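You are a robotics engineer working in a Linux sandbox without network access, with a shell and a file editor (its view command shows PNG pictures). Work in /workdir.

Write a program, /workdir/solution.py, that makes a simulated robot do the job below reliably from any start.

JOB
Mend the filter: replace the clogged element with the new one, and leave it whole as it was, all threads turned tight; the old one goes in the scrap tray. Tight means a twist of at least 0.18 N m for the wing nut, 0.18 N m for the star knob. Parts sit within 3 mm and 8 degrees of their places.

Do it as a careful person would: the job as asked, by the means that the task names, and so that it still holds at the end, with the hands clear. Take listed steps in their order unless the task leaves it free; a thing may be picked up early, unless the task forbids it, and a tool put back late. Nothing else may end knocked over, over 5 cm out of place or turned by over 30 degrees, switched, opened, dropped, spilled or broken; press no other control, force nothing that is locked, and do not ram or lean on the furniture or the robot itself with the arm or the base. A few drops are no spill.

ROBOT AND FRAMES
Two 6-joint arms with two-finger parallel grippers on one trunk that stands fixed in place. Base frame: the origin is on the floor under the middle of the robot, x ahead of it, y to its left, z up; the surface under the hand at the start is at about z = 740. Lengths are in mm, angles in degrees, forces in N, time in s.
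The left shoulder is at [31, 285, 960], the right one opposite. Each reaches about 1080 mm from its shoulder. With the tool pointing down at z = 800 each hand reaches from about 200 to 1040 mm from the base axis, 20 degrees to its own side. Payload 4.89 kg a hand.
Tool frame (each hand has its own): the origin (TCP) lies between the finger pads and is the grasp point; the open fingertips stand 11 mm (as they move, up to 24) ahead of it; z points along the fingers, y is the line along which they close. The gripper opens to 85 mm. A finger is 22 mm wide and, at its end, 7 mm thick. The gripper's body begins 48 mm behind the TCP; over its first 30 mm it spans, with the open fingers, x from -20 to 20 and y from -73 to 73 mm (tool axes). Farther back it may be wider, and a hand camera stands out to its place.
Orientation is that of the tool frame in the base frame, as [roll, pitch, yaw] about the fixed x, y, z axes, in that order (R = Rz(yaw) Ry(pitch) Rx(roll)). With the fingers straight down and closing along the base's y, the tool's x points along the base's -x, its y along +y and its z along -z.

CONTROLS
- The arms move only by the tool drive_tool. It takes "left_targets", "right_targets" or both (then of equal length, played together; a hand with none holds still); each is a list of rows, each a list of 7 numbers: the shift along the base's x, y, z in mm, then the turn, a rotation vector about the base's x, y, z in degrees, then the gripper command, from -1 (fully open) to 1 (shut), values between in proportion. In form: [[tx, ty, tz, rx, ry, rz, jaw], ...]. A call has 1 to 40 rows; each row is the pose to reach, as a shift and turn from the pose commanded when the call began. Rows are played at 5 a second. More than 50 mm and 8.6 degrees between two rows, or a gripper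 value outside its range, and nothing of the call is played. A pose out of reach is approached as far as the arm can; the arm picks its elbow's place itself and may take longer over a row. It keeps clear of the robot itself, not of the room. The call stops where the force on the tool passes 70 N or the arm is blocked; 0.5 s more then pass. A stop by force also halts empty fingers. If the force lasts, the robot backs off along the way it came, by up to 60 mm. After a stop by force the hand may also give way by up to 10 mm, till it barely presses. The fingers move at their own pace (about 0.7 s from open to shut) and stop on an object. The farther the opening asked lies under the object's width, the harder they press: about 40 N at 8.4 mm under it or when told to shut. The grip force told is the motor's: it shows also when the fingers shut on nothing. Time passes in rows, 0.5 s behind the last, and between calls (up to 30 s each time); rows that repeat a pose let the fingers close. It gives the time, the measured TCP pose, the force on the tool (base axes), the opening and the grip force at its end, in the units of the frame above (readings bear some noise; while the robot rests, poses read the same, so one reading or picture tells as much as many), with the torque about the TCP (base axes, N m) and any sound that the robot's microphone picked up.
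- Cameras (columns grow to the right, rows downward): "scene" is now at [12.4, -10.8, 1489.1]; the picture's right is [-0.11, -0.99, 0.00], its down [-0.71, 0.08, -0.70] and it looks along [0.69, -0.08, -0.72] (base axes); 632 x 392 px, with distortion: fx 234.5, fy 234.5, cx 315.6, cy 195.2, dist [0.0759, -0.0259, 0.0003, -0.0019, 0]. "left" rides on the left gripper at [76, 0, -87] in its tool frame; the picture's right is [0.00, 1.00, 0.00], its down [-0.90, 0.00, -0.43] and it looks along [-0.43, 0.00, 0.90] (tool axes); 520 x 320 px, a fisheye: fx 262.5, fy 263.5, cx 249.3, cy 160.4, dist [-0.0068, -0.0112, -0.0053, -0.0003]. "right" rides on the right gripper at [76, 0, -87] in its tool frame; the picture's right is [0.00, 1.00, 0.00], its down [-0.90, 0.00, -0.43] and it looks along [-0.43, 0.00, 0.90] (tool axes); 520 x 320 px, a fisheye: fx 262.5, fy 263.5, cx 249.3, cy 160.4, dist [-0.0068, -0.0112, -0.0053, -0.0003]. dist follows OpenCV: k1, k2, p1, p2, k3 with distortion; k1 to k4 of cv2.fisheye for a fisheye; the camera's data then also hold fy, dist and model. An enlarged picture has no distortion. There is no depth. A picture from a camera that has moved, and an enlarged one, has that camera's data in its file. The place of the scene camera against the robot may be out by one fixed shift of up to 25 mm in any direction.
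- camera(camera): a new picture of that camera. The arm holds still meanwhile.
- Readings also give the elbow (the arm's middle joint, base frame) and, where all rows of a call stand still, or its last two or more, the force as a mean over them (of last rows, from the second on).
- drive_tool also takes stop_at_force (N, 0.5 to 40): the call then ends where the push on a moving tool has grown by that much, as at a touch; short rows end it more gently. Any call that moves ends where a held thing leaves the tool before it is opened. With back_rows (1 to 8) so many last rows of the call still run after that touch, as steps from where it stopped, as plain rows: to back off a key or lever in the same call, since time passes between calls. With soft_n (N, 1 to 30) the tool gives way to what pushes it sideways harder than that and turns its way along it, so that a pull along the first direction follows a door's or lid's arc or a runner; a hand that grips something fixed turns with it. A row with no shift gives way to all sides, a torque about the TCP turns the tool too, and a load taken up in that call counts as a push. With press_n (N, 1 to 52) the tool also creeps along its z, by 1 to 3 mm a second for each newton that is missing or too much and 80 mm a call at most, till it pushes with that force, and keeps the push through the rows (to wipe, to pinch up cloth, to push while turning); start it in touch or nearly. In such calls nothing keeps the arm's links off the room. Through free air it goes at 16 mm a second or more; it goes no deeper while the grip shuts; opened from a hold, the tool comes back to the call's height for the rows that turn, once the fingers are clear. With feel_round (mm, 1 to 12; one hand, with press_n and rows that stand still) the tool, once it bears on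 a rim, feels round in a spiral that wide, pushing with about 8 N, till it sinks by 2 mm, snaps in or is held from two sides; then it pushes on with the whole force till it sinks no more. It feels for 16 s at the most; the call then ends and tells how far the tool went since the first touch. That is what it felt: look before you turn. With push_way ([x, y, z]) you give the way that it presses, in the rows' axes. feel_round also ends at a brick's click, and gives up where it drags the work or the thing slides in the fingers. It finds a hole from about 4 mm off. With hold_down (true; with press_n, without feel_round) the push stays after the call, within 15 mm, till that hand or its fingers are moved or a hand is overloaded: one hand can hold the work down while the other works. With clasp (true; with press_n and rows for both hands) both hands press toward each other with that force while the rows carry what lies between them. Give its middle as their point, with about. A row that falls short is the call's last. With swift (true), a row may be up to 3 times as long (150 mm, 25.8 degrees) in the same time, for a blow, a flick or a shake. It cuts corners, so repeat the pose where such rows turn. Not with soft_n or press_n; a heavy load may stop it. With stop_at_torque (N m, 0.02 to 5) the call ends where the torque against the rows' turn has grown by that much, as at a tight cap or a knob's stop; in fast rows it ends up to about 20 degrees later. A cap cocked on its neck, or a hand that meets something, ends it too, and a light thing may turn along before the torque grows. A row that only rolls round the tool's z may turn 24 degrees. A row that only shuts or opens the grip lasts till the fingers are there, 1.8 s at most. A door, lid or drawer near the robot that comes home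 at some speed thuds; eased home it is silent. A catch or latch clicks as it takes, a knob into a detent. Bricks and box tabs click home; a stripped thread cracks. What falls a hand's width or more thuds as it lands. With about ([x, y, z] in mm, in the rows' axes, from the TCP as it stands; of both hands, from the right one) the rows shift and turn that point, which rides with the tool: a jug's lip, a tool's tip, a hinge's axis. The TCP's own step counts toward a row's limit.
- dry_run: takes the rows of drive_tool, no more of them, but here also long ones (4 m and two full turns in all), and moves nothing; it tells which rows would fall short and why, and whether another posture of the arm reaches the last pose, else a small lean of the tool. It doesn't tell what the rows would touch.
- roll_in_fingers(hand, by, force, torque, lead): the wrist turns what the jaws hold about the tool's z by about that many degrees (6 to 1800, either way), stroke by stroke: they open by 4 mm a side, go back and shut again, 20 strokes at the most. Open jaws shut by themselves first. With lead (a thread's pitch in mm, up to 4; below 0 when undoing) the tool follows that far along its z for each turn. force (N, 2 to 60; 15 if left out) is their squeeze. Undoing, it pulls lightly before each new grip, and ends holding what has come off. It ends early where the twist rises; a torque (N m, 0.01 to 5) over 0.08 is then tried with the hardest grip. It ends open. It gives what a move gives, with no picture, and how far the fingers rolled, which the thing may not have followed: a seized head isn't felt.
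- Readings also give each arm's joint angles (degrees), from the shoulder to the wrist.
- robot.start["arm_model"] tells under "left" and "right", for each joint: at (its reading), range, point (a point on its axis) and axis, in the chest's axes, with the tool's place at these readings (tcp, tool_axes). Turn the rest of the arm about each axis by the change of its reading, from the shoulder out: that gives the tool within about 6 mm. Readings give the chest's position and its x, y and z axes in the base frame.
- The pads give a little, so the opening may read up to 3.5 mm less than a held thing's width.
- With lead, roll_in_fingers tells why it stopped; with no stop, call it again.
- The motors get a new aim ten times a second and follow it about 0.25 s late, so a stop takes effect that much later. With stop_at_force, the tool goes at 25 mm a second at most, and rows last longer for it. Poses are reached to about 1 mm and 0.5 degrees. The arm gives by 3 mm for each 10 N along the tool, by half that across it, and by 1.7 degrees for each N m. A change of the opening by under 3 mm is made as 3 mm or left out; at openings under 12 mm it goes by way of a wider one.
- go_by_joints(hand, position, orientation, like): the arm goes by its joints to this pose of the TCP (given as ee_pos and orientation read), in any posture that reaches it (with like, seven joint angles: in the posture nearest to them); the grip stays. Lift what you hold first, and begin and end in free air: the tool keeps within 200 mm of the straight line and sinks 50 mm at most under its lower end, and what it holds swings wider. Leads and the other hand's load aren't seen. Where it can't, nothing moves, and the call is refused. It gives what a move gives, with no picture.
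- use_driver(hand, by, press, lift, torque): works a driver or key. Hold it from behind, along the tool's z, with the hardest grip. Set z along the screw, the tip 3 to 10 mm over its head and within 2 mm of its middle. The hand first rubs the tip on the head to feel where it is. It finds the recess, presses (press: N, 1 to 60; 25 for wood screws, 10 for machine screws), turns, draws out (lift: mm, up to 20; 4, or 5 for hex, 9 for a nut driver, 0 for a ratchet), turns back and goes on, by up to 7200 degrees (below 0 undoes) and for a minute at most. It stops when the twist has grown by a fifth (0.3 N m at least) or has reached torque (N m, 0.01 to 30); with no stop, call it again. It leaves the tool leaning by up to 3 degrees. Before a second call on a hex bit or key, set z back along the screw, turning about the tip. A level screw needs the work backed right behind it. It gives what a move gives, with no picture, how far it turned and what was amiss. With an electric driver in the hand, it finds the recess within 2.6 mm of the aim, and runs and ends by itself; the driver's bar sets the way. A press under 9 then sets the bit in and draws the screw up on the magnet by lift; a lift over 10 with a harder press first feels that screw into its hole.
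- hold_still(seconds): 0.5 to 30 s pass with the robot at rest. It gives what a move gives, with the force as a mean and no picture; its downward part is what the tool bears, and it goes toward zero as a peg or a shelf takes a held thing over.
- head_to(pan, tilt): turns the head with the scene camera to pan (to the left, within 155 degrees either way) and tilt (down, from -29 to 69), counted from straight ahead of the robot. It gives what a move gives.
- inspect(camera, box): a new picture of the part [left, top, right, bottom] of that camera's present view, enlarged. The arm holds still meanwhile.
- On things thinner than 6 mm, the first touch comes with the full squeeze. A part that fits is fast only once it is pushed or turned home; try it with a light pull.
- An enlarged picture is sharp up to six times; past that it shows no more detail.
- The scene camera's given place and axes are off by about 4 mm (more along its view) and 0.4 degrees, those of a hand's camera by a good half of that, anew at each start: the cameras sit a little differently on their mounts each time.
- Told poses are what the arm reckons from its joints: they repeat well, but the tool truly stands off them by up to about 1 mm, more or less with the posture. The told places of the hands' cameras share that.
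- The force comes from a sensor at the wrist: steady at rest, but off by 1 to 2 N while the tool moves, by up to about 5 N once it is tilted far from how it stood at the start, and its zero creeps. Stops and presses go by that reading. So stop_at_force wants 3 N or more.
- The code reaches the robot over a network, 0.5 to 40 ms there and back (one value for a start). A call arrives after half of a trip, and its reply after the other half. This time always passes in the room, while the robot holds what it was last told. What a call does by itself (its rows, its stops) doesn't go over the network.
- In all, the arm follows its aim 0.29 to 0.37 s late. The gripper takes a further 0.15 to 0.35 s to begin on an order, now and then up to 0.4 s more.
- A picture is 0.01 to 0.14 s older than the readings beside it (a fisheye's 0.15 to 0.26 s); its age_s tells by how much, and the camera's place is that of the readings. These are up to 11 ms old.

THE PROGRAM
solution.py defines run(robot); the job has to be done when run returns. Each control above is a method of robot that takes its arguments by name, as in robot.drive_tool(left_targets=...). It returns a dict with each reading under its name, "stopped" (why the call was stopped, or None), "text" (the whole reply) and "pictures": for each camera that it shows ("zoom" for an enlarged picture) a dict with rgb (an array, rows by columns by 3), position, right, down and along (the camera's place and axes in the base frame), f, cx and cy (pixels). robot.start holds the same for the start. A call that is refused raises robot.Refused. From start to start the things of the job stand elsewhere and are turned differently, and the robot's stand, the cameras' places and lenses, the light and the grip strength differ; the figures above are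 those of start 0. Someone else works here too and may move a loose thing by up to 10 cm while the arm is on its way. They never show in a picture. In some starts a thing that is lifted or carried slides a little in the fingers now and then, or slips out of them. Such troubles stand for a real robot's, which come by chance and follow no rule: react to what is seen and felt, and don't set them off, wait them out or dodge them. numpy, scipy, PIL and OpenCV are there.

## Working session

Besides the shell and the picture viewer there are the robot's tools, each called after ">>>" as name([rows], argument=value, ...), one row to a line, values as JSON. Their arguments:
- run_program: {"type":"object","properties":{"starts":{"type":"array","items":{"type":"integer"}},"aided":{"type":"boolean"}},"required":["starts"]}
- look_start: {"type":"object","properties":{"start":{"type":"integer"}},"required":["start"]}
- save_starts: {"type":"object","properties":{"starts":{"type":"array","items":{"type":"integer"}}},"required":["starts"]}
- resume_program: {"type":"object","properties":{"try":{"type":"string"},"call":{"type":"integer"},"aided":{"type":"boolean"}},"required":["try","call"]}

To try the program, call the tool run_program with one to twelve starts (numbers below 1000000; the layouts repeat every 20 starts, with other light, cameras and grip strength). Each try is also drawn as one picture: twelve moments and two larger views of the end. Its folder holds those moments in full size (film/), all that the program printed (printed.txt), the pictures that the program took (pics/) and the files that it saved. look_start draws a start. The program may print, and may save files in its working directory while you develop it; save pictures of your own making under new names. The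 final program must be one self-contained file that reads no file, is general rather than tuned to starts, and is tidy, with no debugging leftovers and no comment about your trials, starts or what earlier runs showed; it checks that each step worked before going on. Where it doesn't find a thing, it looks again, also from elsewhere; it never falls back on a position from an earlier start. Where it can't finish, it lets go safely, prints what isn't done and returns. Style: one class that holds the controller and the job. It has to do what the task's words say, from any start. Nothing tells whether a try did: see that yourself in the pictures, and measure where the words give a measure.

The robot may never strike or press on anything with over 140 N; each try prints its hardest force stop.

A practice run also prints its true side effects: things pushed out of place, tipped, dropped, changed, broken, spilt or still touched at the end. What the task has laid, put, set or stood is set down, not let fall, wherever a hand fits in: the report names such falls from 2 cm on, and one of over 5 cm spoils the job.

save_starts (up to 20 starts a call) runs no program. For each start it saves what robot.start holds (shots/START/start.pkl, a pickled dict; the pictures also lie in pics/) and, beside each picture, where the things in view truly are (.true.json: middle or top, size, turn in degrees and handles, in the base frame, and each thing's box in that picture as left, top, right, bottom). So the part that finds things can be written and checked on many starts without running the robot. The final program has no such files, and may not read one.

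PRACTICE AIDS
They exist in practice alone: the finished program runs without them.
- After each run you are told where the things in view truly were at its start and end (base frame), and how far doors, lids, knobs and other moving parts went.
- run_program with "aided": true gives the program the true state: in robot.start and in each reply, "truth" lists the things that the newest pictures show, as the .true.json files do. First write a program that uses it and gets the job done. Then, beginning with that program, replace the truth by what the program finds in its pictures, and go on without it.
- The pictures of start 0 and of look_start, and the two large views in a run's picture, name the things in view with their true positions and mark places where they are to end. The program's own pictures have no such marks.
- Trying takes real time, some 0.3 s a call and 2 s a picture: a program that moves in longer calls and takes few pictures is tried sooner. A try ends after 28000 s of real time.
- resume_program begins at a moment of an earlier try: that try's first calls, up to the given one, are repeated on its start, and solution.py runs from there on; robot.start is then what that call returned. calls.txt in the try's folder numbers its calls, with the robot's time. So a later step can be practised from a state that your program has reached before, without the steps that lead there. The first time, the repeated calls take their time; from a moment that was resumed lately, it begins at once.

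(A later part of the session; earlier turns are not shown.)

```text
truly, at the end (base frame, mm): filter hood middle [620.0, -130.0, 843.0], turned -90.0 degrees; star knob middle [620.0, -130.0, 919.0], turned -132.0 degrees; clogged element middle [699.0, 227.0, 776.0], turned -180.0 degrees; scrap top [700.0, 230.0, 744.0], turned -90.0 degrees
 0.3 ] lean 0.1 foot [ 620.57 -133.72  933.41] err [ 0.57 -1.83 -0.59] tilt 0
[265 713]   touch True +0.2 z 915.7 yaw -0 F [ 1.   0.3 -2.2] Tz 0.01 w 34.3 g 38.8
[266 713]   grip hood [0.58, 0.43] True moved [-0.    0.53  0.25] lean 0.1 foot [ 619.77 -130.34  779.85] err [-0.23 -0.89 -0.15] tilt 0
[269 718]   match r hood [0.66] [ 620.6  -131.53  779.74] -0 t0 err [ 0.6  -1.53 -0.26] tilt 0
done: fit the hood
[269 718] STEP install star knob
[271 721]   match r star knob [0.63] [492.85  22.19 739.9 ] -1 t0 err [ 0.85 -1.81 -0.1 ] tilt 0 dyaw 0
[274 730]   match r star knob [0.72] [492.57  22.26 739.9 ] 59 t0 err [ 0.57 -1.74 -0.1 ] tilt 0 dyaw -0
[275 733]   grasp r star knob [492.85  22.19 770.9   -0.86   0.  ] z 771.2 yaw -1 F [1.  0.5 0.1] Tz 0.0 w 32.9 g 38.8
[278 739]   grip star knob [0.68, 0.67] True moved [ 0.03 -0.46  0.36] lean -0.1 foot [ 619.75 -132.19  982.43] err [ 0.82 -2.26 -0.57] tilt 0 dyaw 0
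[280 746]   touch True -0.9 z 943.2 yaw -0 F [1.6 1.  1.2] Tz 0.0 w 32.9 g 38.9
[281 746]   grip star knob [0.72, 0.72] True moved [-0.01 -0.12  0.21] lean -0.1 foot [ 620.58 -131.69  911.33] err [ 0.55 -1.65 -0.67] tilt 0 dyaw -0
[284 750]   match r star knob [0.65] [ 620.45 -131.85  912.15] -0 t0 err [ 0.45 -1.85  0.15] tilt 0 dyaw -0
[286 752]   match r star knob [0.64] [ 620.37 -131.66  912.06] -0 t0 err [ 0.37 -1.66  0.06] tilt 0 dyaw -0
[289 760]   grasp r star knob [ 620.37 -131.66  943.06   -0.01    0.  ] z 943.6 yaw -0 F [0.4 6.5 1.4] Tz 0.01 w 32.9 g 38.6
[309 870]   screw 152d:0.04 -8N 300d:0.03 300d:0.02 300d:0.02 300d:0.01 300d:0.00 300d:0.02 *209d:-0.12 8d:0.32 3d:0.33 3d:0.38 z 937.6 yaw -75 F [2.2 0.5 0. ] Tz 0.38 w 32.4 g 39.2
[312 873]   match r star knob [0.63] [ 620.25 -131.61  906.15] -12 t0 err [ 0.25 -1.61  0.15] tilt 0 dyaw 0
done: fit the star knob
[312 873] STEP check_scrap clogged element
[314 873]   match r scrap tray [0.27] NONE [ 640.3  -203.83  739.9 ] 
[316 873]   match l scrap tray [0.65] [700.21 227.19 739.9 ] 90 t0 err [ 0.21 -2.81]
[317 873]   match r clogged element [0.16, 0.19] NONE [1036.3  -115.83  739.9 ] 
[318 873]   match r clogged element [0.08, 0.09] NONE [984.3  184.17 739.9 ] 
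[319 873]   match l clogged element [0.7, 0.39] [702.55 221.55 739.9 ] -0 t0 err [ 3.55 -5.45 -4.1 ] tilt 0
[322 892]   match l clogged element [0.64, 0.24] [699.6  224.82 739.9 ] -0 t0 err [ 0.6  -2.18 -4.1 ] tilt 0
done: see that the clogged element is still in the tray
[322 892] STEP withdraw
The filter is mended.
[324 900] END

start 16: the program ran to its end; ended at 1195 s after 472 calls; force stops 0; side effects: fl wing is still touched; picture: runs/028_start16/film.png
truly, at the start (base frame, mm): new element middle [749.0, -325.0, 772.0], turned -105.0 degrees; filter hood middle [620.0, 20.0, 843.0], turned -90.0 degrees; star knob middle [620.0, 20.0, 919.0], turned -90.0 degrees; scrap top [700.0, 380.0, 744.0], turned -90.0 degrees
truly, at the end (base frame, mm): new element middle [749.0, -325.0, 772.0], turned -105.0 degrees; retaining plate middle [620.0, 20.0, 849.0], turned -90.0 degrees; filter hood middle [719.0, -152.0, 803.0], turned -90.0 degrees; wing nut middle [848.0, -20.0, 892.0], turned 156.0 degrees; star knob middle [468.0, 149.0, 753.0], turned 122.0 degrees; clogged element middle [620.0, 20.0, 812.0], turned -90.0 degrees; scrap top [700.0, 380.0, 744.0], turned -90.0 degrees; leaflet middle [914.0, -298.0, 873.0], turned -93.0 degrees
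0.27  0.29  9.58] tilt 177 dyaw -64
[442 1122]   FIRM 27.6
[443 1124]   touch True +9.6 z 765.8 yaw -72 F [-0.2 -0.3  0.8] Tz 0.01 w 15.6 g 30.0
[444 1124]   grip wing nut [0.52, 0.48] True moved [-0.05 -0.04  0.71] lean 4.2 foot [619.76 250.37 749.35] err [-0.25  0.38  8.35] tilt 178 dyaw -52
trouble: the wing nut does not go down on its place
[447 1128]   match r star knob [0.69, 0.37] [468.24 149.96 740.5 ] 2 t0 err [0.24 0.96 0.5 ] tilt 0 dyaw -0
[449 1128]   match l hood [0.19, 0.28] NONE [683.6  -67.75 740.5 ] 
[450 1128]   match l hood [0.77, 0.37] [ 719.58 -151.83  740.5 ] -0 t0 err [0.58 0.17 0.5 ] tilt 0
[451 1128]   match r new element [0.2, 0.29] NONE [1015.6   256.25  740.5 ] 
[452 1128]   match r new element [0.25, 0.45] NONE [643.6  172.25 740.5 ] 
[453 1128]   match l new element [0.6, 0.35] [ 749.72 -324.66  740.5 ] -0 t0 err [0.72 0.34 0.5 ] tilt 0
[456 1154]   grip wing nut [0.49, 0.56] True moved [-2.03  0.52  0.26] lean 3.4 foot [844.06 -20.28 889.74] err [-1.05  0.83  8.74] tilt 178 dyaw -45
[459 1166]   FIRM 26.2
[460 1168]   touch True +8.1 z 765.5 yaw 170 F [ 0.  -0.3  1.7] Tz 0.02 w 15.6 g 30.0
[461 1168]   grip wing nut [0.57, 0.56] True moved [-0.02 -0.14  0.4 ] lean 3.3 foot [846.89 -19.96 748.24] err [-1.05  0.16  8.24] tilt 179 dyaw -65
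trouble: the wing nut does not go down on its place
[465 1172]   match l star knob [0.69, 0.53] [468.33 148.87 740.5 ] 2 t0 err [ 0.33 -0.13  0.5 ] tilt 0 dyaw -0
[466 1172]   match r hood [0.25, 0.34] NONE [ 795.6  -247.75  740.5 ] 
[467 1172]   match l hood [0.77, 0.35] [ 719.6  -151.84  740.5 ] -0 t0 err [0.6  0.16 0.5 ] tilt 0
[468 1172]   match r new element [0.75, 0.36] [ 749.09 -324.64  740.5 ] -0 t0 err [0.09 0.36 0.5 ] tilt 0
trouble: there is no room to set the wing nut down
[469 1172]   match l star knob [0.69, 0.52] [468.36 148.81 740.5 ] 2 t0 err [ 0.36 -0.19  0.5 ] tilt 0 dyaw -0
[470 1172]   match r hood [0.24, 0.33] NONE [ 795.6  -247.75  740.5 ] 
[471 1172]   match l hood [0.76, 0.38] [ 719.58 -151.69  740.5 ] -0 t0 err [0.58 0.31 0.5 ] tilt 0
[472 1172]   match r new element [0.74, 0.38] [ 749.12 -324.63  740.5 ] -0 t0 err [0.12 0.37 0.5 ] tilt 0
trouble: there is no room to set the wing nut down
not done: take the wing nut off; take the retaining plate off; put the clogged element in the tray; fit the new element; fit the retaining plate; fit the wing nut; fit the hood; fit the star knob; see that the clogged element is still in the tray; take the hands clear
[472 1172] END

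start 17: the program ran to its end; ended at 886 s after 339 calls; force stops 0; side effects: none; picture: runs/028_start17/film.png
truly, at the start (base frame, mm): new element middle [729.0, -375.0, 772.0], turned -63.0 degrees; filter hood middle [720.0, -80.0, 843.0], turned -90.0 degrees; star knob middle [720.0, -80.0, 919.0], turned -90.0 degrees; scrap top [800.0, 280.0, 744.0], turned -90.0 degrees
truly, at the end (base frame, mm): new element middle [720.0, -80.0, 812.0], turned -94.0 degrees; retaining plate middle [720.0, -80.0, 849.0], turned -84.0 degrees; filter hood middle [504.0, -1.0, 803.0], turned -90.0 degrees; wing nut middle [597.0, -124.0, 750.0], turned 126.0 degrees; star knob middle [651.0, -268.0, 753.0], turned -180.0 degrees; clogged element middle [799.0, 283.0, 776.0], turned -91.0 degrees; scrap top [800.0, 280.0, 744.0], turned -90.0 degrees
 NONE [491.85  66.24 739.6 ] 
[308 768]   match l hood [0.78, 0.37] [506.53  -2.78 739.6 ] -0 t0 err [ 2.53 -1.78 -0.4 ] tilt 0
[309 768]   match r wing nut [0.7, 0.23] [ 597.64 -121.93  739.6 ] 126 t0 err [ 0.64  2.07 -0.4 ] tilt 0 dyaw 0
[310 768]   match r clogged element [0.08, 0.23] NONE [831.85  42.24 739.6 ] 
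[311 768]   match l clogged element [0.71, 0.36] [803.72 281.17 739.6 ] -0 t0 err [ 4.72 -1.83 -4.4 ] tilt 0
[312 768]   match r wing nut [0.69, 0.19] [ 597.63 -121.93  739.6 ] 126 t0 err [ 0.63  2.07 -0.4 ] tilt 0 dyaw 0
[314 800]   match r wing nut [0.71, 0.36] [ 597.57 -122.01  739.6 ] 126 t0 err [ 0.57  1.99 -0.4 ] tilt 0 dyaw 0
[316 810]   match r wing nut [0.69, 0.25] [ 597.7  -122.17  739.6 ] 126 t0 err [ 0.7   1.83 -0.4 ] tilt 0 dyaw 0
trouble: there is no room to take the wing nut
[318 810]   match r star knob [0.69, 0.38] [ 650.97 -265.49  739.6 ] 0 t0 err [-0.03  2.51 -0.4 ] tilt 0 dyaw 0
[320 810]   match l hood [0.42, 0.31] NONE [491.85  66.24 739.6 ] 
[321 810]   match l hood [0.77, 0.36] [506.51  -2.72 739.6 ] -0 t0 err [ 2.51 -1.72 -0.4 ] tilt 0
[322 810]   match r wing nut [0.69, 0.24] [ 597.66 -122.12  739.6 ] 126 t0 err [ 0.66  1.88 -0.4 ] tilt 0 dyaw 0
[323 810]   match r clogged element [0.08, 0.29] NONE [831.85  42.24 739.6 ] 
[324 810]   match l clogged element [0.7, 0.29] [803.71 281.14 739.6 ] -0 t0 err [ 4.71 -1.86 -4.4 ] tilt 0
[325 810]   match r wing nut [0.69, 0.26] [ 597.66 -122.14  739.6 ] 126 t0 err [ 0.66  1.86 -0.4 ] tilt 0 dyaw 0
[327 845]   match r wing nut [0.71, 0.36] [ 597.84 -122.01  739.6 ] 126 t0 err [ 0.84  1.99 -0.4 ] tilt 0 dyaw 0
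[329 854]   match r wing nut [0.69, 0.23] [ 597.49 -121.94  739.6 ] 126 t0 err [ 0.49  2.06 -0.4 ] tilt 0 dyaw 0
trouble: there is no room to take the wing nut
[329 854] STEP withdraw
[331 854]   match r star knob [0.71, 0.39] [ 650.79 -265.32  739.6 ] 0 t0 err [-0.21  2.68 -0.4 ] tilt 0 dyaw 0
[333 854]   match l hood [0.34, 0.29] NONE [491.85  70.24 739.6 ] 
[334 854]   match l hood [0.77, 0.36] [506.49  -2.74 739.6 ] -0 t0 err [ 2.49 -1.74 -0.4 ] tilt 0
[335 854]   match r wing nut [0.69, 0.26] [ 597.58 -121.96  739.6 ] 126 t0 err [ 0.58  2.04 -0.4 ] tilt 0 dyaw 0
[336 854]   match r clogged element [0.08, 0.3] NONE [831.85  42.24 739.6 ] 
[337 854]   match l clogged element [0.71, 0.35] [803.71 281.18 739.6 ] -0 t0 err [ 4.71 -1.82 -4.4 ] tilt 0
not done: fit the wing nut; fit the hood; fit the star knob; see that the clogged element is still in the tray
[339 886] END

start 18: the program ran to its end; ended at 924 s after 330 calls; force stops 0; side effects: none; picture: runs/028_start18/film.png
truly, at the start (base frame, mm): new element middle [835.0, 291.0, 772.0], turned 57.0 degrees; filter hood middle [830.0, 80.0, 843.0], turned 90.0 degrees; star knob middle [830.0, 80.0, 919.0], turned 90.0 degrees; scrap top [750.0, -280.0, 744.0], turned 90.0 degrees; leaflet middle [567.0, 328.0, 873.0], turned 80.0 degrees
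truly, at the end (base frame, mm): filter hood middle [831.0, 80.0, 843.0], turned 60.0 degrees; star knob middle [830.0, 80.0, 919.0], turned 47.0 degrees; clogged element middle [750.0, -284.0, 776.0], turned 90.0 degrees; scrap top [750.0, -280.0, 744.0], turned 90.0 degrees; leaflet middle [567.0, 328.0, 873.0], turned 80.0 degrees
1] [ 761.13 -108.05  740.2 ] -0 t0 err [ 0.13 -0.05  0.2 ] tilt 0
[267 713]   grasp l hood [ 757.97 -106.46  875.7   -30.    -12.  ] z 875.7 yaw -30 F [-0.1 -0.5  0.6] Tz 0.05 w 34.6 g 37.2
[270 723]   grip hood [0.68, 0.71] True moved [ 0.02 -0.59  0.08] lean -12.1 foot [829.93  79.64 933.52] err [-0.07 -0.36 -0.48] tilt 0
[273 736]   touch True +0.3 z 916.1 yaw -30 F [ 0.3 -0.5 -1.4] Tz 0.05 w 34.6 g 37.6
[274 736]   grip hood [0.67, 0.69] True moved [0.06 0.09 0.3 ] lean -12.1 foot [830.4   78.79 780.22] err [-0.43 -0.69  0.22] tilt 0
[277 741]   match l hood [0.68] [831.52  79.46 779.9 ] -0 t0 err [ 0.52 -0.54 -0.1 ] tilt 0
done: fit the hood
[277 741] STEP install star knob
[279 744]   match l star knob [0.7] [656.23 -19.85 740.2 ] 0 t0 err [0.23 0.15 0.2 ] tilt 0 dyaw 0
[282 753]   match l star knob [0.69] [656.06 -19.98 740.2 ] 0 t0 err [0.06 0.02 0.2 ] tilt 0 dyaw 0
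[283 755]   grasp l star knob [656.23 -19.85 771.2    0.18   0.  ] z 771.3 yaw 0 F [ 0.6 -0.4  0.6] Tz 0.02 w 32.7 g 38.1
[286 761]   grip star knob [0.63, 0.65] True moved [0.   0.25 0.02] lean 0.0 foot [830.56  80.37 982.59] err [-0.44 -0.63  0.59] tilt 0 dyaw -0
[288 768]   touch True -0.4 z 943.4 yaw 0 F [ 1.1 -2.8  1. ] Tz 0.04 w 32.7 g 37.8
[289 768]   grip star knob [0.64, 0.65] True moved [-0.04  0.28  0.19] lean 0.2 foot [830.08  79.53 912.1 ] err [ 0.09 -0.37  0.1 ] tilt 0 dyaw 0
[292 772]   match l star knob [0.62] [830.06  79.93 912.35] 0 t0 err [ 0.06 -0.07  0.35] tilt 0 dyaw 0
[294 774]   match l star knob [0.62] [830.02  79.95 912.46] 0 t0 err [ 0.02 -0.05  0.46] tilt 0 dyaw 0
[297 781]   grasp l star knob [830.02  79.95 943.46   0.05   0.  ] z 943.3 yaw 0 F [0.9 0.5 0.8] Tz 0.01 w 32.7 g 37.5
[318 902]   screw 182d:0.08 -11N 300d:-0.01 300d:0.06 300d:0.07 300d:0.05 300d:0.04 300d:0.03 *175d:-0.03 8d:0.26 5d:0.34 3d:0.37 3d:0.43 z 938.6 yaw -75 F [ 2.8 -0.9  0.1] Tz 0.43 w 32.3 g 37.2
[321 906]   match l star knob [0.63] [830.13  79.61 906.71] 48 t0 err [ 0.13 -0.39  0.71] tilt 0 dyaw 1
done: fit the star knob
[321 906] STEP check_scrap clogged element
[323 906]   match l scrap tray [0.6] [ 751.41 -283.57  740.2 ] 90 t0 err [ 1.41 -3.57]
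[325 906]   match r clogged element [0.72, 0.33] [ 752.53 -282.22  740.2 ] -0 t0 err [ 2.53  1.78 -3.8 ] tilt 0
[328 917]   match r clogged element [0.65, 0.19] [ 752.1  -282.98  740.2 ] -0 t0 err [ 2.1   1.02 -3.8 ] tilt 0
done: see that the clogged element is still in the tray
[328 917] STEP withdraw
The filter is mended.
[330 924] END

start 19: the program ran to its end; ended at 885 s after 328 calls; force stops 0; side effects: none; picture: runs/028_start19/film.png
truly, at the start (base frame, mm): new element middle [654.0, -371.0, 772.0], turned 24.0 degrees; filter hood middle [670.0, 20.0, 843.0], turned -90.0 degrees; star knob middle [670.0, 20.0, 919.0], turned -90.0 degrees; scrap top [750.0, 380.0, 744.0], turned -90.0 degrees
truly, at the end (base frame, mm): filter hood middle [671.0, 20.0, 843.0], turned -90.0 degrees; star knob middle [670.0, 20.0, 919.0], turned -131.0 degrees; clogged element middle [746.0, 383.0, 776.0], turned -90.0 degrees; scrap top [750.0, 380.0, 744.0], turned -90.0 degrees
05.92  875.7     0.      0.  ] z 875.5 yaw 0 F [0.5 1.2 0.7] Tz -0.01 w 34.3 g 25.9
[268 700]   grip hood [0.57, 0.47] True moved [ 0.    0.04 -0.34] lean 0.0 foot [670.44  20.08 934.14] err [0.44 0.08 0.14] tilt 0
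[271 713]   touch True +0.6 z 915.8 yaw 0 F [-0.3  0.9 -2. ] Tz -0.02 w 34.3 g 25.7
[272 713]   grip hood [0.61, 0.5] True moved [-0.   0.3  0.3] lean 0.0 foot [671.04  20.75 780.54] err [0.04 0.2  0.54] tilt 0
[275 718]   match r hood [0.65] [672.09  19.78 779.29] -0 t0 err [ 1.09 -0.22 -0.71] tilt 0
done: fit the hood
[275 718] STEP install star knob
[277 721]   match r star knob [0.67] [470.42  20.08 740.2 ] -2 t0 err [1.42 0.08 0.2 ] tilt 0 dyaw 0
[280 730]   match r star knob [0.71] [469.79  19.76 740.2 ] 58 t0 err [ 0.79 -0.24  0.2 ] tilt 0 dyaw 0
[281 732]   grasp r star knob [470.42  20.08 771.2   -1.58   0.  ] z 771.9 yaw -2 F [0.5 0.8 0.4] Tz -0.01 w 32.7 g 26.0
[284 738]   grip star knob [0.64, 0.67] True moved [ 0.03  0.3  -0.5 ] lean -0.2 foot [670.37  20.36 983.2 ] err [0.45 0.29 0.2 ] tilt 0 dyaw 0
[286 745]   touch True -0.0 z 943.9 yaw -0 F [1.  1.1 0.9] Tz 0.0 w 32.7 g 25.6
[287 745]   grip star knob [0.69, 0.7] True moved [0.03 0.16 0.58] lean -0.3 foot [670.76  20.12 912.11] err [0.77 0.05 0.11] tilt 0 dyaw 0
[290 749]   match r star knob [0.67] [670.91  20.13 912.43] -1 t0 err [0.91 0.13 0.43] tilt 0 dyaw 0
[292 751]   match r star knob [0.67] [671.07  19.98 912.58] -1 t0 err [ 1.07 -0.02  0.58] tilt 0 dyaw 0
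[295 758]   grasp r star knob [671.07  19.98 943.58  -0.72   0.  ] z 943.6 yaw -1 F [1.7 3.5 0.6] Tz 0.01 w 32.7 g 25.6
[314 863]   screw 141d:0.02 -6N 300d:0.01 300d:-0.01 300d:-0.02 300d:0.00 300d:0.00 300d:0.00 *220d:-0.13 8d:0.24 4d:0.38 z 938.1 yaw -74 F [1.8 1.1 0.8] Tz 0.38 w 32.3 g 25.7
[317 867]   match r star knob [0.67] [670.95  19.86 906.28] -11 t0 err [ 0.95 -0.14  0.28] tilt 0 dyaw 0
done: fit the star knob
[317 867] STEP check_scrap clogged element
[319 867]   match r scrap tray [0.27] NONE [690.97 -52.13 740.2 ] 
[321 867]   match l scrap tray [0.71] [743.82 382.38 740.2 ] 90 t0 err [-6.18  2.38]
[322 867]   match r clogged element [0.05, 0.06] NONE [1030.97  347.87  740.2 ] 
[323 867]   match l clogged element [0.69, 0.35] [743.02 385.14 740.2 ] -0 t0 err [-2.98  2.14 -3.8 ] tilt 0
[326 879]   match l clogged element [0.68, 0.22] [744.9  383.71 740.2 ] -0 t0 err [-1.1   0.71 -3.8 ] tilt 0
done: see that the clogged element is still in the tray
[326 879] STEP withdraw
The filter is mended.
[328 885] END
```

```bash
cd /workdir; for s in 6 10 7 11; do echo "=========== $s"; grep -n -B7 -A3 -m2 "trouble" runs/028_start$s/printed.txt | cut -c1-190; done
```

```text
=========== 6
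58-[165 430]   grip clogged element [0.67, 0.66] True moved [ 0.08  0.06 -0.16] lean 25.7 foot [743.79 379.51 744.27] err [-0.37 -0.29  0.27] tilt 0
59-[168 435]   match l clogged element [0.69] [743.05 379.76 744.4 ] -0 t0 err [-0.95 -0.24  0.4 ] tilt 0
60-[170 435]   match l scrap tray [0.76] [748.85 379.18 740.4 ] 90 t0 err [-1.15 -0.82]
61-done: put the clogged element in the tray
62-[170 435] STEP install new element
63-[173 442]   match r new element [0.73] [ 727.64 -137.17  740.  ] -0 t0 err [0.64 0.83 0.  ] tilt 0
64-[176 450]   match r new element [0.05] NONE [ 727.64 -137.17  740.  ] 
65:trouble: the new element is not where it was
66-[179 453]   match r star knob [0.17, 0.33] NONE [754.06 293.4  740.4 ] 
67-[181 453]   match l star knob [0.69, 0.51] [469.27  19.52 740.4 ] -0 t0 err [-0.73 -1.48  0.4 ] tilt 0 dyaw -0
68-[182 453]   match r hood [0.79, 0.43] [ 555.55 -177.35  740.4 ] -0 t0 err [0.55 1.65 0.4 ] tilt 0
--
101-[235 590]   match r wing nut [0.71, 0.33] [516.44 148.95 740.4 ] 155 t0 err [0.44 0.95 0.4 ] tilt 0 dyaw -0
102-[238 602]   match r wing nut [0.7] [515.57 149.35 740.4 ] 155 t0 err [-0.43  1.35  0.4 ] tilt 0 dyaw -0
103-[239 605]   grasp r wing nut [516.44 148.95 766.1  -25.34   0.  ] z 766.3 yaw -25 F [ 0.2 -0.7  0.3] Tz 0.0 w 15.9 g 41.9
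104-[242 611]   grip wing nut [0.66, 0.69] True moved [ 0.    1.63 -1.17] lean 0.0 foot [670.07  23.08 938.66] err [-0.93  1.08  1.66] tilt 1 dyaw 0
105-[244 618]   FIRM 23.7
106-[245 619]   touch True +5.0 z 897.3 yaw -0 F [-0.1  0.   0.4] Tz -0.03 w 15.9 g 41.8
107-[246 619]   grip wing nut [0.51, 0.54] True moved [ 0.   -0.24  0.36] lean 0.0 foot [670.15  21.32 872.21] err [-0.92  1.29  0.21] tilt 0 dyaw 0
108:trouble: the wing nut does not go down on its place
109-[249 622]   match r star knob [0.21, 0.32] NONE [702.06 305.4  740.4 ] 
110-[250 622]   match r star knob [0.19, 0.32] NONE [790.06 305.4  740.4 ] 
111-[252 622]   match l star knob [0.7, 0.51] [469.33  19.5  740.4 ] -0 t0 err [-0.67 -1.5   0.4 ] tilt 0 dyaw -0
=========== 10
59-[163 432]   grip clogged element [0.63, 0.69] True moved [ 0.34  0.04 -0.29] lean 25.9 foot [703.39 379.97 742.  ] err [ 1.09 -0.08 -2.  ] tilt 0
60-[166 437]   match l clogged element [0.69] [703.07 379.85 742.5 ] -0 t0 err [ 1.07 -0.15 -1.5 ] tilt 0
61-[168 437]   match l scrap tray [0.73] [701.5 379.9 738.5] 90 t0 err [ 1.5 -0.1]
62-done: put the clogged element in the tray
63-[168 437] STEP install new element
64-[171 444]   match r new element [0.75] [ 677.48 -366.57  740.  ] -0 t0 err [-0.52  1.43  0.  ] tilt 0
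65-[174 452]   match r new element [0.04] NONE [ 677.48 -366.57  740.  ] 
66:trouble: the new element is not where it was
67-[177 455]   match r star knob [0.69, 0.44] [ 619.16 -178.64  738.5 ] -0 t0 err [-0.84  1.36 -1.5 ] tilt 0 dyaw -0
68-[179 455]   match l hood [0.77, 0.36] [406.04 100.41 738.5 ] -0 t0 err [ 2.04  1.41 -1.5 ] tilt 0
69-[180 455]   match r wing nut [0.6, 0.38] [430.21 -46.71 738.5 ] 141 t0 err [-1.79  1.29 -1.5 ] tilt 0 dyaw 0
=========== 7
70-done: fit the new element
71-[185 480] STEP install retaining plate
72-[187 483]   match r retaining plate [0.78] [ 492.45 -276.53  739.6 ] -0 t0 err [-0.55  1.47  0.1 ] tilt 0
73-[190 491]   match r retaining plate [0.74] [ 491.88 -276.58  739.6 ] -0 t0 err [-1.12  1.42  0.1 ] tilt 0
74-[191 493]   grasp r retaining plate [ 492.45 -276.53  774.6     0.      0.  ] z 774.6 yaw 0 F [-0.9  0.5  1.7] Tz -0.01 w 22.1 g 44.5
75-[193 497]    NOTE ['heard: thud']
76-[193 497]    STOP stopped in row 3 (right hand): the held thing left the tool; the commanded pose is now the measured one
77:trouble: stopped in row 3 (right hand): the held thing left the tool; the commanded pose is now the measured one
78-[196 499]   match r star knob [0.65, 0.42] [515.77  -0.55 739.6 ] 58 t0 err [-0.23  0.45 -0.4 ] tilt 0 dyaw -1 (old)
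79-[197 499]   match r hood [0.76, 0.45] [ 438.91 -129.63  739.6 ] -0 t0 err [-1.09  0.37 -0.4 ] tilt 0 (old)
80-[198 499]   match r wing nut [0.73, 0.4] [ 735.87 -317.18  739.6 ] 141 t0 err [-2.13  0.82 -0.4 ] tilt 0 dyaw -0 (old)
--
84-[204 518]   match r retaining plate [0.44, 0.78] [ 493.93 -211.1   760.09] 178 t180 err [ -0.07 -11.01  -6.41] tilt 167 (old)
85-[204 518]   tipping left tilt 180 [ 493.93 -211.05  765.59   87.33   -0.  ] [ 493.94 -211.04  768.59  117.33    0.  ]
86-[207 528]   match l retaining plate [0.42, 0.77] [ 491.07 -212.58  760.15] -67 t179 err [ -2.96 -12.43  -6.35] tilt 167 (old)
87-[207 528]   tipping left tilt 179 [ 491.05 -212.49  765.65  100.5    -0.  ] [ 491.05 -212.49  768.65  100.5     0.  ]
88-[210 542]   pinch z 766.1 yaw 100 F [-0.4 -0.1 -0.8] Tz 0.01 w 55.2 g 44.5
89-[216 549]   match l retaining plate [0.42, 0.8] [ 489.24 -212.29  760.18] -179 t179 err [-2.83 -0.12 -1.32] tilt 180 (old)
90-[219 560]   match r retaining plate [0.44, 0.78] [ 491.29 -210.41  760.07] -172 t180 err [-0.68  1.64 -1.43] tilt 180 (old)
91:trouble: there is no room to stand the retaining plate up
92-[221 560]   match r star knob [0.66, 0.26] [515.94  -0.47 739.6 ] 58 t0 err [-0.06  0.53 -0.4 ] tilt 0 dyaw -1 (old)
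93-[222 560]   match r hood [0.7, 0.4] [ 438.89 -129.26  739.6 ] -0 t0 err [-1.11  0.74 -0.4 ] tilt 0 (old)
94-[223 560]   match r wing nut [0.64, 0.35] [ 735.73 -316.7   739.6 ] 141 t0 err [-2.27  1.3  -0.4 ] tilt 0 dyaw -0 (old)
=========== 11
51-done: take the retaining plate off
52-[149 398] STEP scrap clogged element
53-[151 398]   match r scrap tray [0.3] NONE [423.01  51.73 739.7 ] 
54-[153 398]   match l scrap tray [0.69] [705.01 380.56 739.7 ] 90 t0 err [5.01 0.56]
55-[156 409]   match l clogged element [0.66] [623.54  19.79 781.3 ] -0 t0 err [ 3.54 -0.21  1.3 ] tilt 0
56-[159 420]   grasp l clogged element [631.88  19.79 844.3    0.    25.  ] z 844.3 yaw 0 F [-1.1 -0.7 -0.4] Tz -0.06 w 58.0 g 27.8
57-[160 422]    STOP stopped in row 10 (left hand): the held thing left the tool; the commanded pose is now the measured one
58:trouble: stopped in row 10 (left hand): the held thing left the tool; the commanded pose is now the measured one
59-[164 425]   match l star knob [0.66, 0.45] [426.8   54.12 739.7 ] 59 t0 err [ 3.8  -0.88 -0.3 ] tilt 0 dyaw 0
60-[165 425]   match l hood [0.74, 0.33] [424.98 -95.34 739.7 ] -0 t0 err [ 3.98 -1.34 -0.3 ] tilt 0
61-[166 425]   match l wing nut [0.73, 0.44] [ 659.37 -177.26  739.7 ] 143 t0 err [ 4.37 -0.26 -0.3 ] tilt 0 dyaw 0
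--
83-[209 537]   match r new element [0.71] [619.44  19.65 780.35] -0 t0 err [-0.56 -0.35  0.35] tilt 0
84-done: fit the new element
85-[209 537] STEP install retaining plate
86-[211 537]   match r retaining plate [0.71, 0.49] [471.29 194.58 739.7 ] -0 t0 err [ 0.29 -1.42  0.2 ] tilt 0
87-[213 543]   match r retaining plate [0.76, 0.51] [470.93 195.13 739.7 ] -0 t0 err [-0.07 -0.87  0.2 ] tilt 0
88-[215 547]   match r retaining plate [0.76, 0.52] [470.63 195.1  739.7 ] -0 t0 err [-0.37 -0.9   0.2 ] tilt 0
89-[218 558]   match r retaining plate [0.09] NONE [470.63 195.1  739.7 ] 
90:trouble: the retaining plate is not where it was
91-[221 561]   match r star knob [0.67, 0.41] [422.06  54.79 739.7 ] -1 t0 err [-0.94 -0.21 -0.3 ] tilt 0 dyaw 0
92-[223 561]   match l hood [0.64, 0.32] [426.96 -96.41 739.7 ] -0 t0 err [ 5.96 -2.41 -0.3 ] tilt 0
93-[226 570]   match r wing nut [0.71, 0.31] [ 654.21 -178.06  739.7 ] 143 t0 err [-0.79 -1.06 -0.3 ] tilt 0 dyaw -0
```

```bash
cd /workdir && for s in 13 16 17; do echo "=========== $s"; grep -n -B9 -A6 -m2 "trouble" runs/028_start$s/printed.txt | cut -c1-190; done
```

```text
=========== 13
33-[75 192]   grip hood [0.64, 0.65] True moved [-0.   -0.54  0.28] lean 0.1 foot [ 639.76 -196.63  889.25] err [-1.24 -0.63 -1.75] tilt 0
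34-[78 204]   touch True -0.7 z 875.3 yaw -0 F [ 0.1  0.5 -1.9] Tz 0.01 w 34.3 g 33.7
35-[79 204]   grip hood [0.59, 0.47] True moved [-0.    0.04  0.34] lean 0.1 foot [ 640.26 -196.88  738.61] err [-1.74 -0.88 -1.39] tilt 0
36-[82 210]   match r hood [0.67] [ 639.56 -197.04  739.7 ] -0 t0 err [-1.44 -1.04 -0.3 ] tilt 0
37-done: take the hood off
38-[82 210] STEP remove wing nut
39-[84 213]   match r wing nut [0.63] [718.02  19.34 859.98] 90 t0 err [-1.98 -0.66 -0.02] tilt 0 dyaw -0
40-[87 223]   grasp r wing nut [718.02  19.34 885.68  89.91   0.  ] z 885.9 yaw 90 F [4.7 0.5 0.2] Tz -0.04 w 16.0 g 34.2
41-[147 394]   unscrew -7N -8N -8N -8N -8N -7N -7N -8N -7N -7N -8N -8N -3N -3N -4N -4N -4N -4N -4N -4N
42:trouble: the wing nut does not come off
43-[151 398]   match r star knob [0.17, 0.27] NONE [750.31 299.65 739.7 ] 
44-[153 398]   match l star knob [0.72, 0.53] [521.19 -18.56 739.7 ] -1 t0 err [-0.81 -3.56 -0.3 ] tilt 0 dyaw 0
45-[154 398]   match r hood [0.78, 0.33] [ 638.74 -195.93  739.7 ] -0 t0 err [-2.26  0.07 -0.3 ] tilt 0
46-[157 415]   match r new element [0.7, 0.32] [819.07 -89.56 739.7 ] -0 t0 err [-1.93 -2.56 -0.3 ] tilt 0
47-[159 420]   match r wing nut [0.65] [718.25  19.46 867.44] 168 t0 err [-1.75 -0.54  0.44] tilt 0 dyaw -0
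48-[162 430]   grasp r wing nut [718.25  19.46 893.14 -12.48   0.  ] z 893.8 yaw -12 F [1.2 2.7 0. ] Tz -0.02 w 16.0 g 34.4
49-[163 433]    STOP stopped in row 9 (right hand): the held thing left the tool; the commanded pose is now the measured one
50-[163 433]   unscrew 
51:trouble: stopped in row 9 (right hand): the held thing left the tool; the commanded pose is now the measured one
52-[167 437]   match r star knob [0.69, 0.39] [519.9  -14.64 739.7 ] -1 t0 err [-2.1   0.36 -0.3 ] tilt 0 dyaw -0
53-[168 437]   match r hood [0.78, 0.32] [ 638.77 -195.91  739.7 ] -0 t0 err [-2.23  0.09 -0.3 ] tilt 0
54-[169 437]   match r new element [0.72, 0.3] [818.37 -87.86 739.7 ] -0 t0 err [-2.63 -0.86 -0.3 ] tilt 0
55-[172 451]   match r wing nut [0.63] [717.9   19.33 867.33] 147 t0 err [-2.1  -0.67  0.33] tilt 0 dyaw -0
56-[175 459]   grasp r wing nut [717.9   19.33 893.03 -33.35   0.  ] z 893.0 yaw -33 F [1.7 2.6 0.3] Tz -0.01 w 16.0 g 33.6
57-[182 479]    STOP stopped in row 8 (right hand): the held thing left the tool; the commanded pose is now the measured one
=========== 16
17-done: measure the filter
18-[23 50] STEP remove star knob
19-[26 57]   match r star knob [0.69] [619.47  20.35 906.7 ] 30 t0 err [-0.53  0.35  0.7 ] tilt 0 dyaw 0
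20-[29 65]   grasp r star knob [619.47  20.35 937.7  -30.     0.  ] z 938.3 yaw -30 F [-0.7  1.7  1.5] Tz -0.07 w 32.9 g 30.1
21-[53 144]   unscrew -8N -7N -7N -6N -6N -6N -7N -2N
22-[57 154]   grip star knob [0.21, 0.26] False moved [0. 0. 0.] lean -0.0 foot [ 618.95 -179.8   890.5 ] err [ 1.95 -0.8   7.5 ] tilt 21 dyaw -1
23-[60 166]   FIRM 26.5
24-[61 167]   touch True +8.5 z 780.6 yaw -0 F [ 0.  -0.2  0.8] Tz 0.01 w 33.1 g 29.6
25-[62 167]   grip star knob [0.22, 0.24] False moved [0. 0. 0.] lean -0.0 foot [ 620.35 -179.88  749.01] err [ 2.35 -0.77  7.  ] tilt 21 dyaw -1
26:trouble: the star knob does not go down on its place
27-[66 172]   match l new element [0.74, 0.41] [ 749.76 -324.92  740.5 ] -0 t0 err [0.76 0.08 0.5 ] tilt 0
28-[68 176]   grip star knob [0.21, 0.28] False moved [0. 0. 0.] lean -0.0 foot [422.55  54.88 890.5 ] err [ 1.55 -0.03  6.5 ] tilt 22 dyaw -1
29-[71 188]   FIRM 26.9
30-[72 189]   touch True +8.9 z 781.0 yaw -0 F [-0.1  0.7  0.4] Tz 0.02 w 33.1 g 30.0
31-[73 189]   grip star knob [0.21, 0.27] False moved [0. 0. 0.] lean -0.0 foot [422.75  55.15 749.4 ] err [1.75 0.13 7.4 ] tilt 21 dyaw -1
32:trouble: the star knob does not go down on its place
33-[77 193]   match l new element [0.74, 0.39] [ 749.73 -324.85  740.5 ] -0 t0 err [0.73 0.15 0.5 ] tilt 0
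34-[79 198]   grip star knob [0.24, 0.27] False moved [0. 0. 0.] lean -0.0 foot [ 519.18 -153.03  889.9 ] err [2.25 0.06 6.9 ] tilt 22 dyaw -0
35-[82 210]   FIRM 26.7
36-[83 211]   touch True +8.7 z 780.8 yaw -0 F [ 0.5 -0.4  1.1] Tz 0.01 w 33.1 g 29.8
37-[84 211]   grip star knob [0.21, 0.25] False moved [0. 0. 0.] lean -0.0 foot [ 519.86 -153.02  749.21] err [1.81 0.07 7.21] tilt 21 dyaw -1
38-trouble: the star knob does not go down on its place
=========== 17
82-[208 520]   grip retaining plate [0.61, 0.63] True moved [-0.    0.24 -0.97] lean 0.1 foot [719.5  -77.66 839.25] err [-0.54  2.23 -0.25] tilt 0
83-[211 525]   match r retaining plate [0.59] [719.5  -77.4  839.52] -0 t0 err [-0.5   2.6   1.02] tilt 0
84-done: fit the retaining plate
85-[211 525] STEP install wing nut
86-[214 531]   match r wing nut [0.67] [ 531.41 -145.64  739.6 ] 140 t0 err [-0.59  2.36 -0.4 ] tilt 0 dyaw -0
87-[217 540]   match r wing nut [0.65] [ 531.74 -146.19  739.6 ] 140 t0 err [-0.26  1.81 -0.4 ] tilt 0 dyaw -0
88-[218 542]   grasp r wing nut [ 531.41 -145.64  765.3   139.91    0.  ] z 765.5 yaw 140 F [-0.1  0.2  0.1] Tz 0.0 w 16.0 g 37.6
89-[220 548]    NOTE ['heard: thud']
90-[220 548]    STOP stopped in row 12 (right hand): the held thing left the tool; the commanded pose is now the measured one
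91:trouble: stopped in row 12 (right hand): the held thing left the tool; the commanded pose is now the measured one
92-[223 550]   match r star knob [0.73, 0.55] [ 650.7  -265.28  739.6 ] 0 t0 err [-0.3   2.72 -0.4 ] tilt 0 dyaw 0
93-[224 550]   match r hood [0.18, 0.34] NONE [ 343.85 -101.76  739.6 ] 
94-[225 550]   match r hood [0.32, 0.32] NONE [ 847.85 -229.76  739.6 ] 
95-[226 550]   match r hood [0.38, 0.34] NONE [ 667.85 -125.76  739.6 ] 
96-[228 550]   match l hood [0.34, 0.22] NONE [491.85  70.24 739.6 ] 
97-[229 550]   match l hood [0.77, 0.36] [506.47  -2.61 739.6 ] -0 t0 err [ 2.47 -1.61 -0.4 ] tilt 0
98-[230 550]   match r wing nut [0.7, 0.35] [ 597.34 -121.94  739.6 ] 126 t0 err [ 0.34  2.06 -0.4 ] tilt 0 dyaw 0
99-[231 550]   match r clogged element [0.15, 0.31] NONE [ 327.85 -101.76  739.6 ] 
100-[232 550]   match r clogged element [0.1, 0.12] NONE [ 647.85 -237.76  739.6 ] 
101-[233 550]   match l clogged element [0.7, 0.38] [803.69 281.17 739.6 ] -0 t0 err [ 4.69 -1.83 -4.4 ] tilt 0
102-[234 550]   match r wing nut [0.7, 0.31] [ 597.33 -121.94  739.6 ] 126 t0 err [ 0.33  2.06 -0.4 ] tilt 0 dyaw 0
103-[236 576]   match r wing nut [0.71, 0.36] [ 597.63 -121.76  739.6 ] 126 t0 err [ 0.63  2.24 -0.4 ] tilt 0 dyaw 0
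104-[238 584]   match r wing nut [0.69, 0.18] [ 597.68 -122.17  739.6 ] 126 t0 err [ 0.68  1.83 -0.4 ] tilt 0 dyaw 0
105:trouble: there is no room to take the wing nut
106-[240 584]   match r star knob [0.69, 0.38] [ 651.03 -265.18  739.6 ] 0 t0 err [ 0.03  2.82 -0.4 ] tilt 0 dyaw 0
107-[242 584]   match l hood [0.42, 0.29] NONE [491.85  66.24 739.6 ] 
108-[243 584]   match l hood [0.78, 0.36] [506.54  -2.76 739.6 ] -0 t0 err [ 2.54 -1.76 -0.4 ] tilt 0
109-[244 584]   match r wing nut [0.7, 0.24] [ 597.82 -121.85  739.6 ] 126 t0 err [ 0.82  2.15 -0.4 ] tilt 0 dyaw 0
110-[245 584]   match r clogged element [0.08, 0.28] NONE [831.85  42.24 739.6 ] 
111-[246 584]   match l clogged element [0.7, 0.28] [803.72 281.11 739.6 ] -0 t0 err [ 4.72 -1.89 -4.4 ] tilt 0
```

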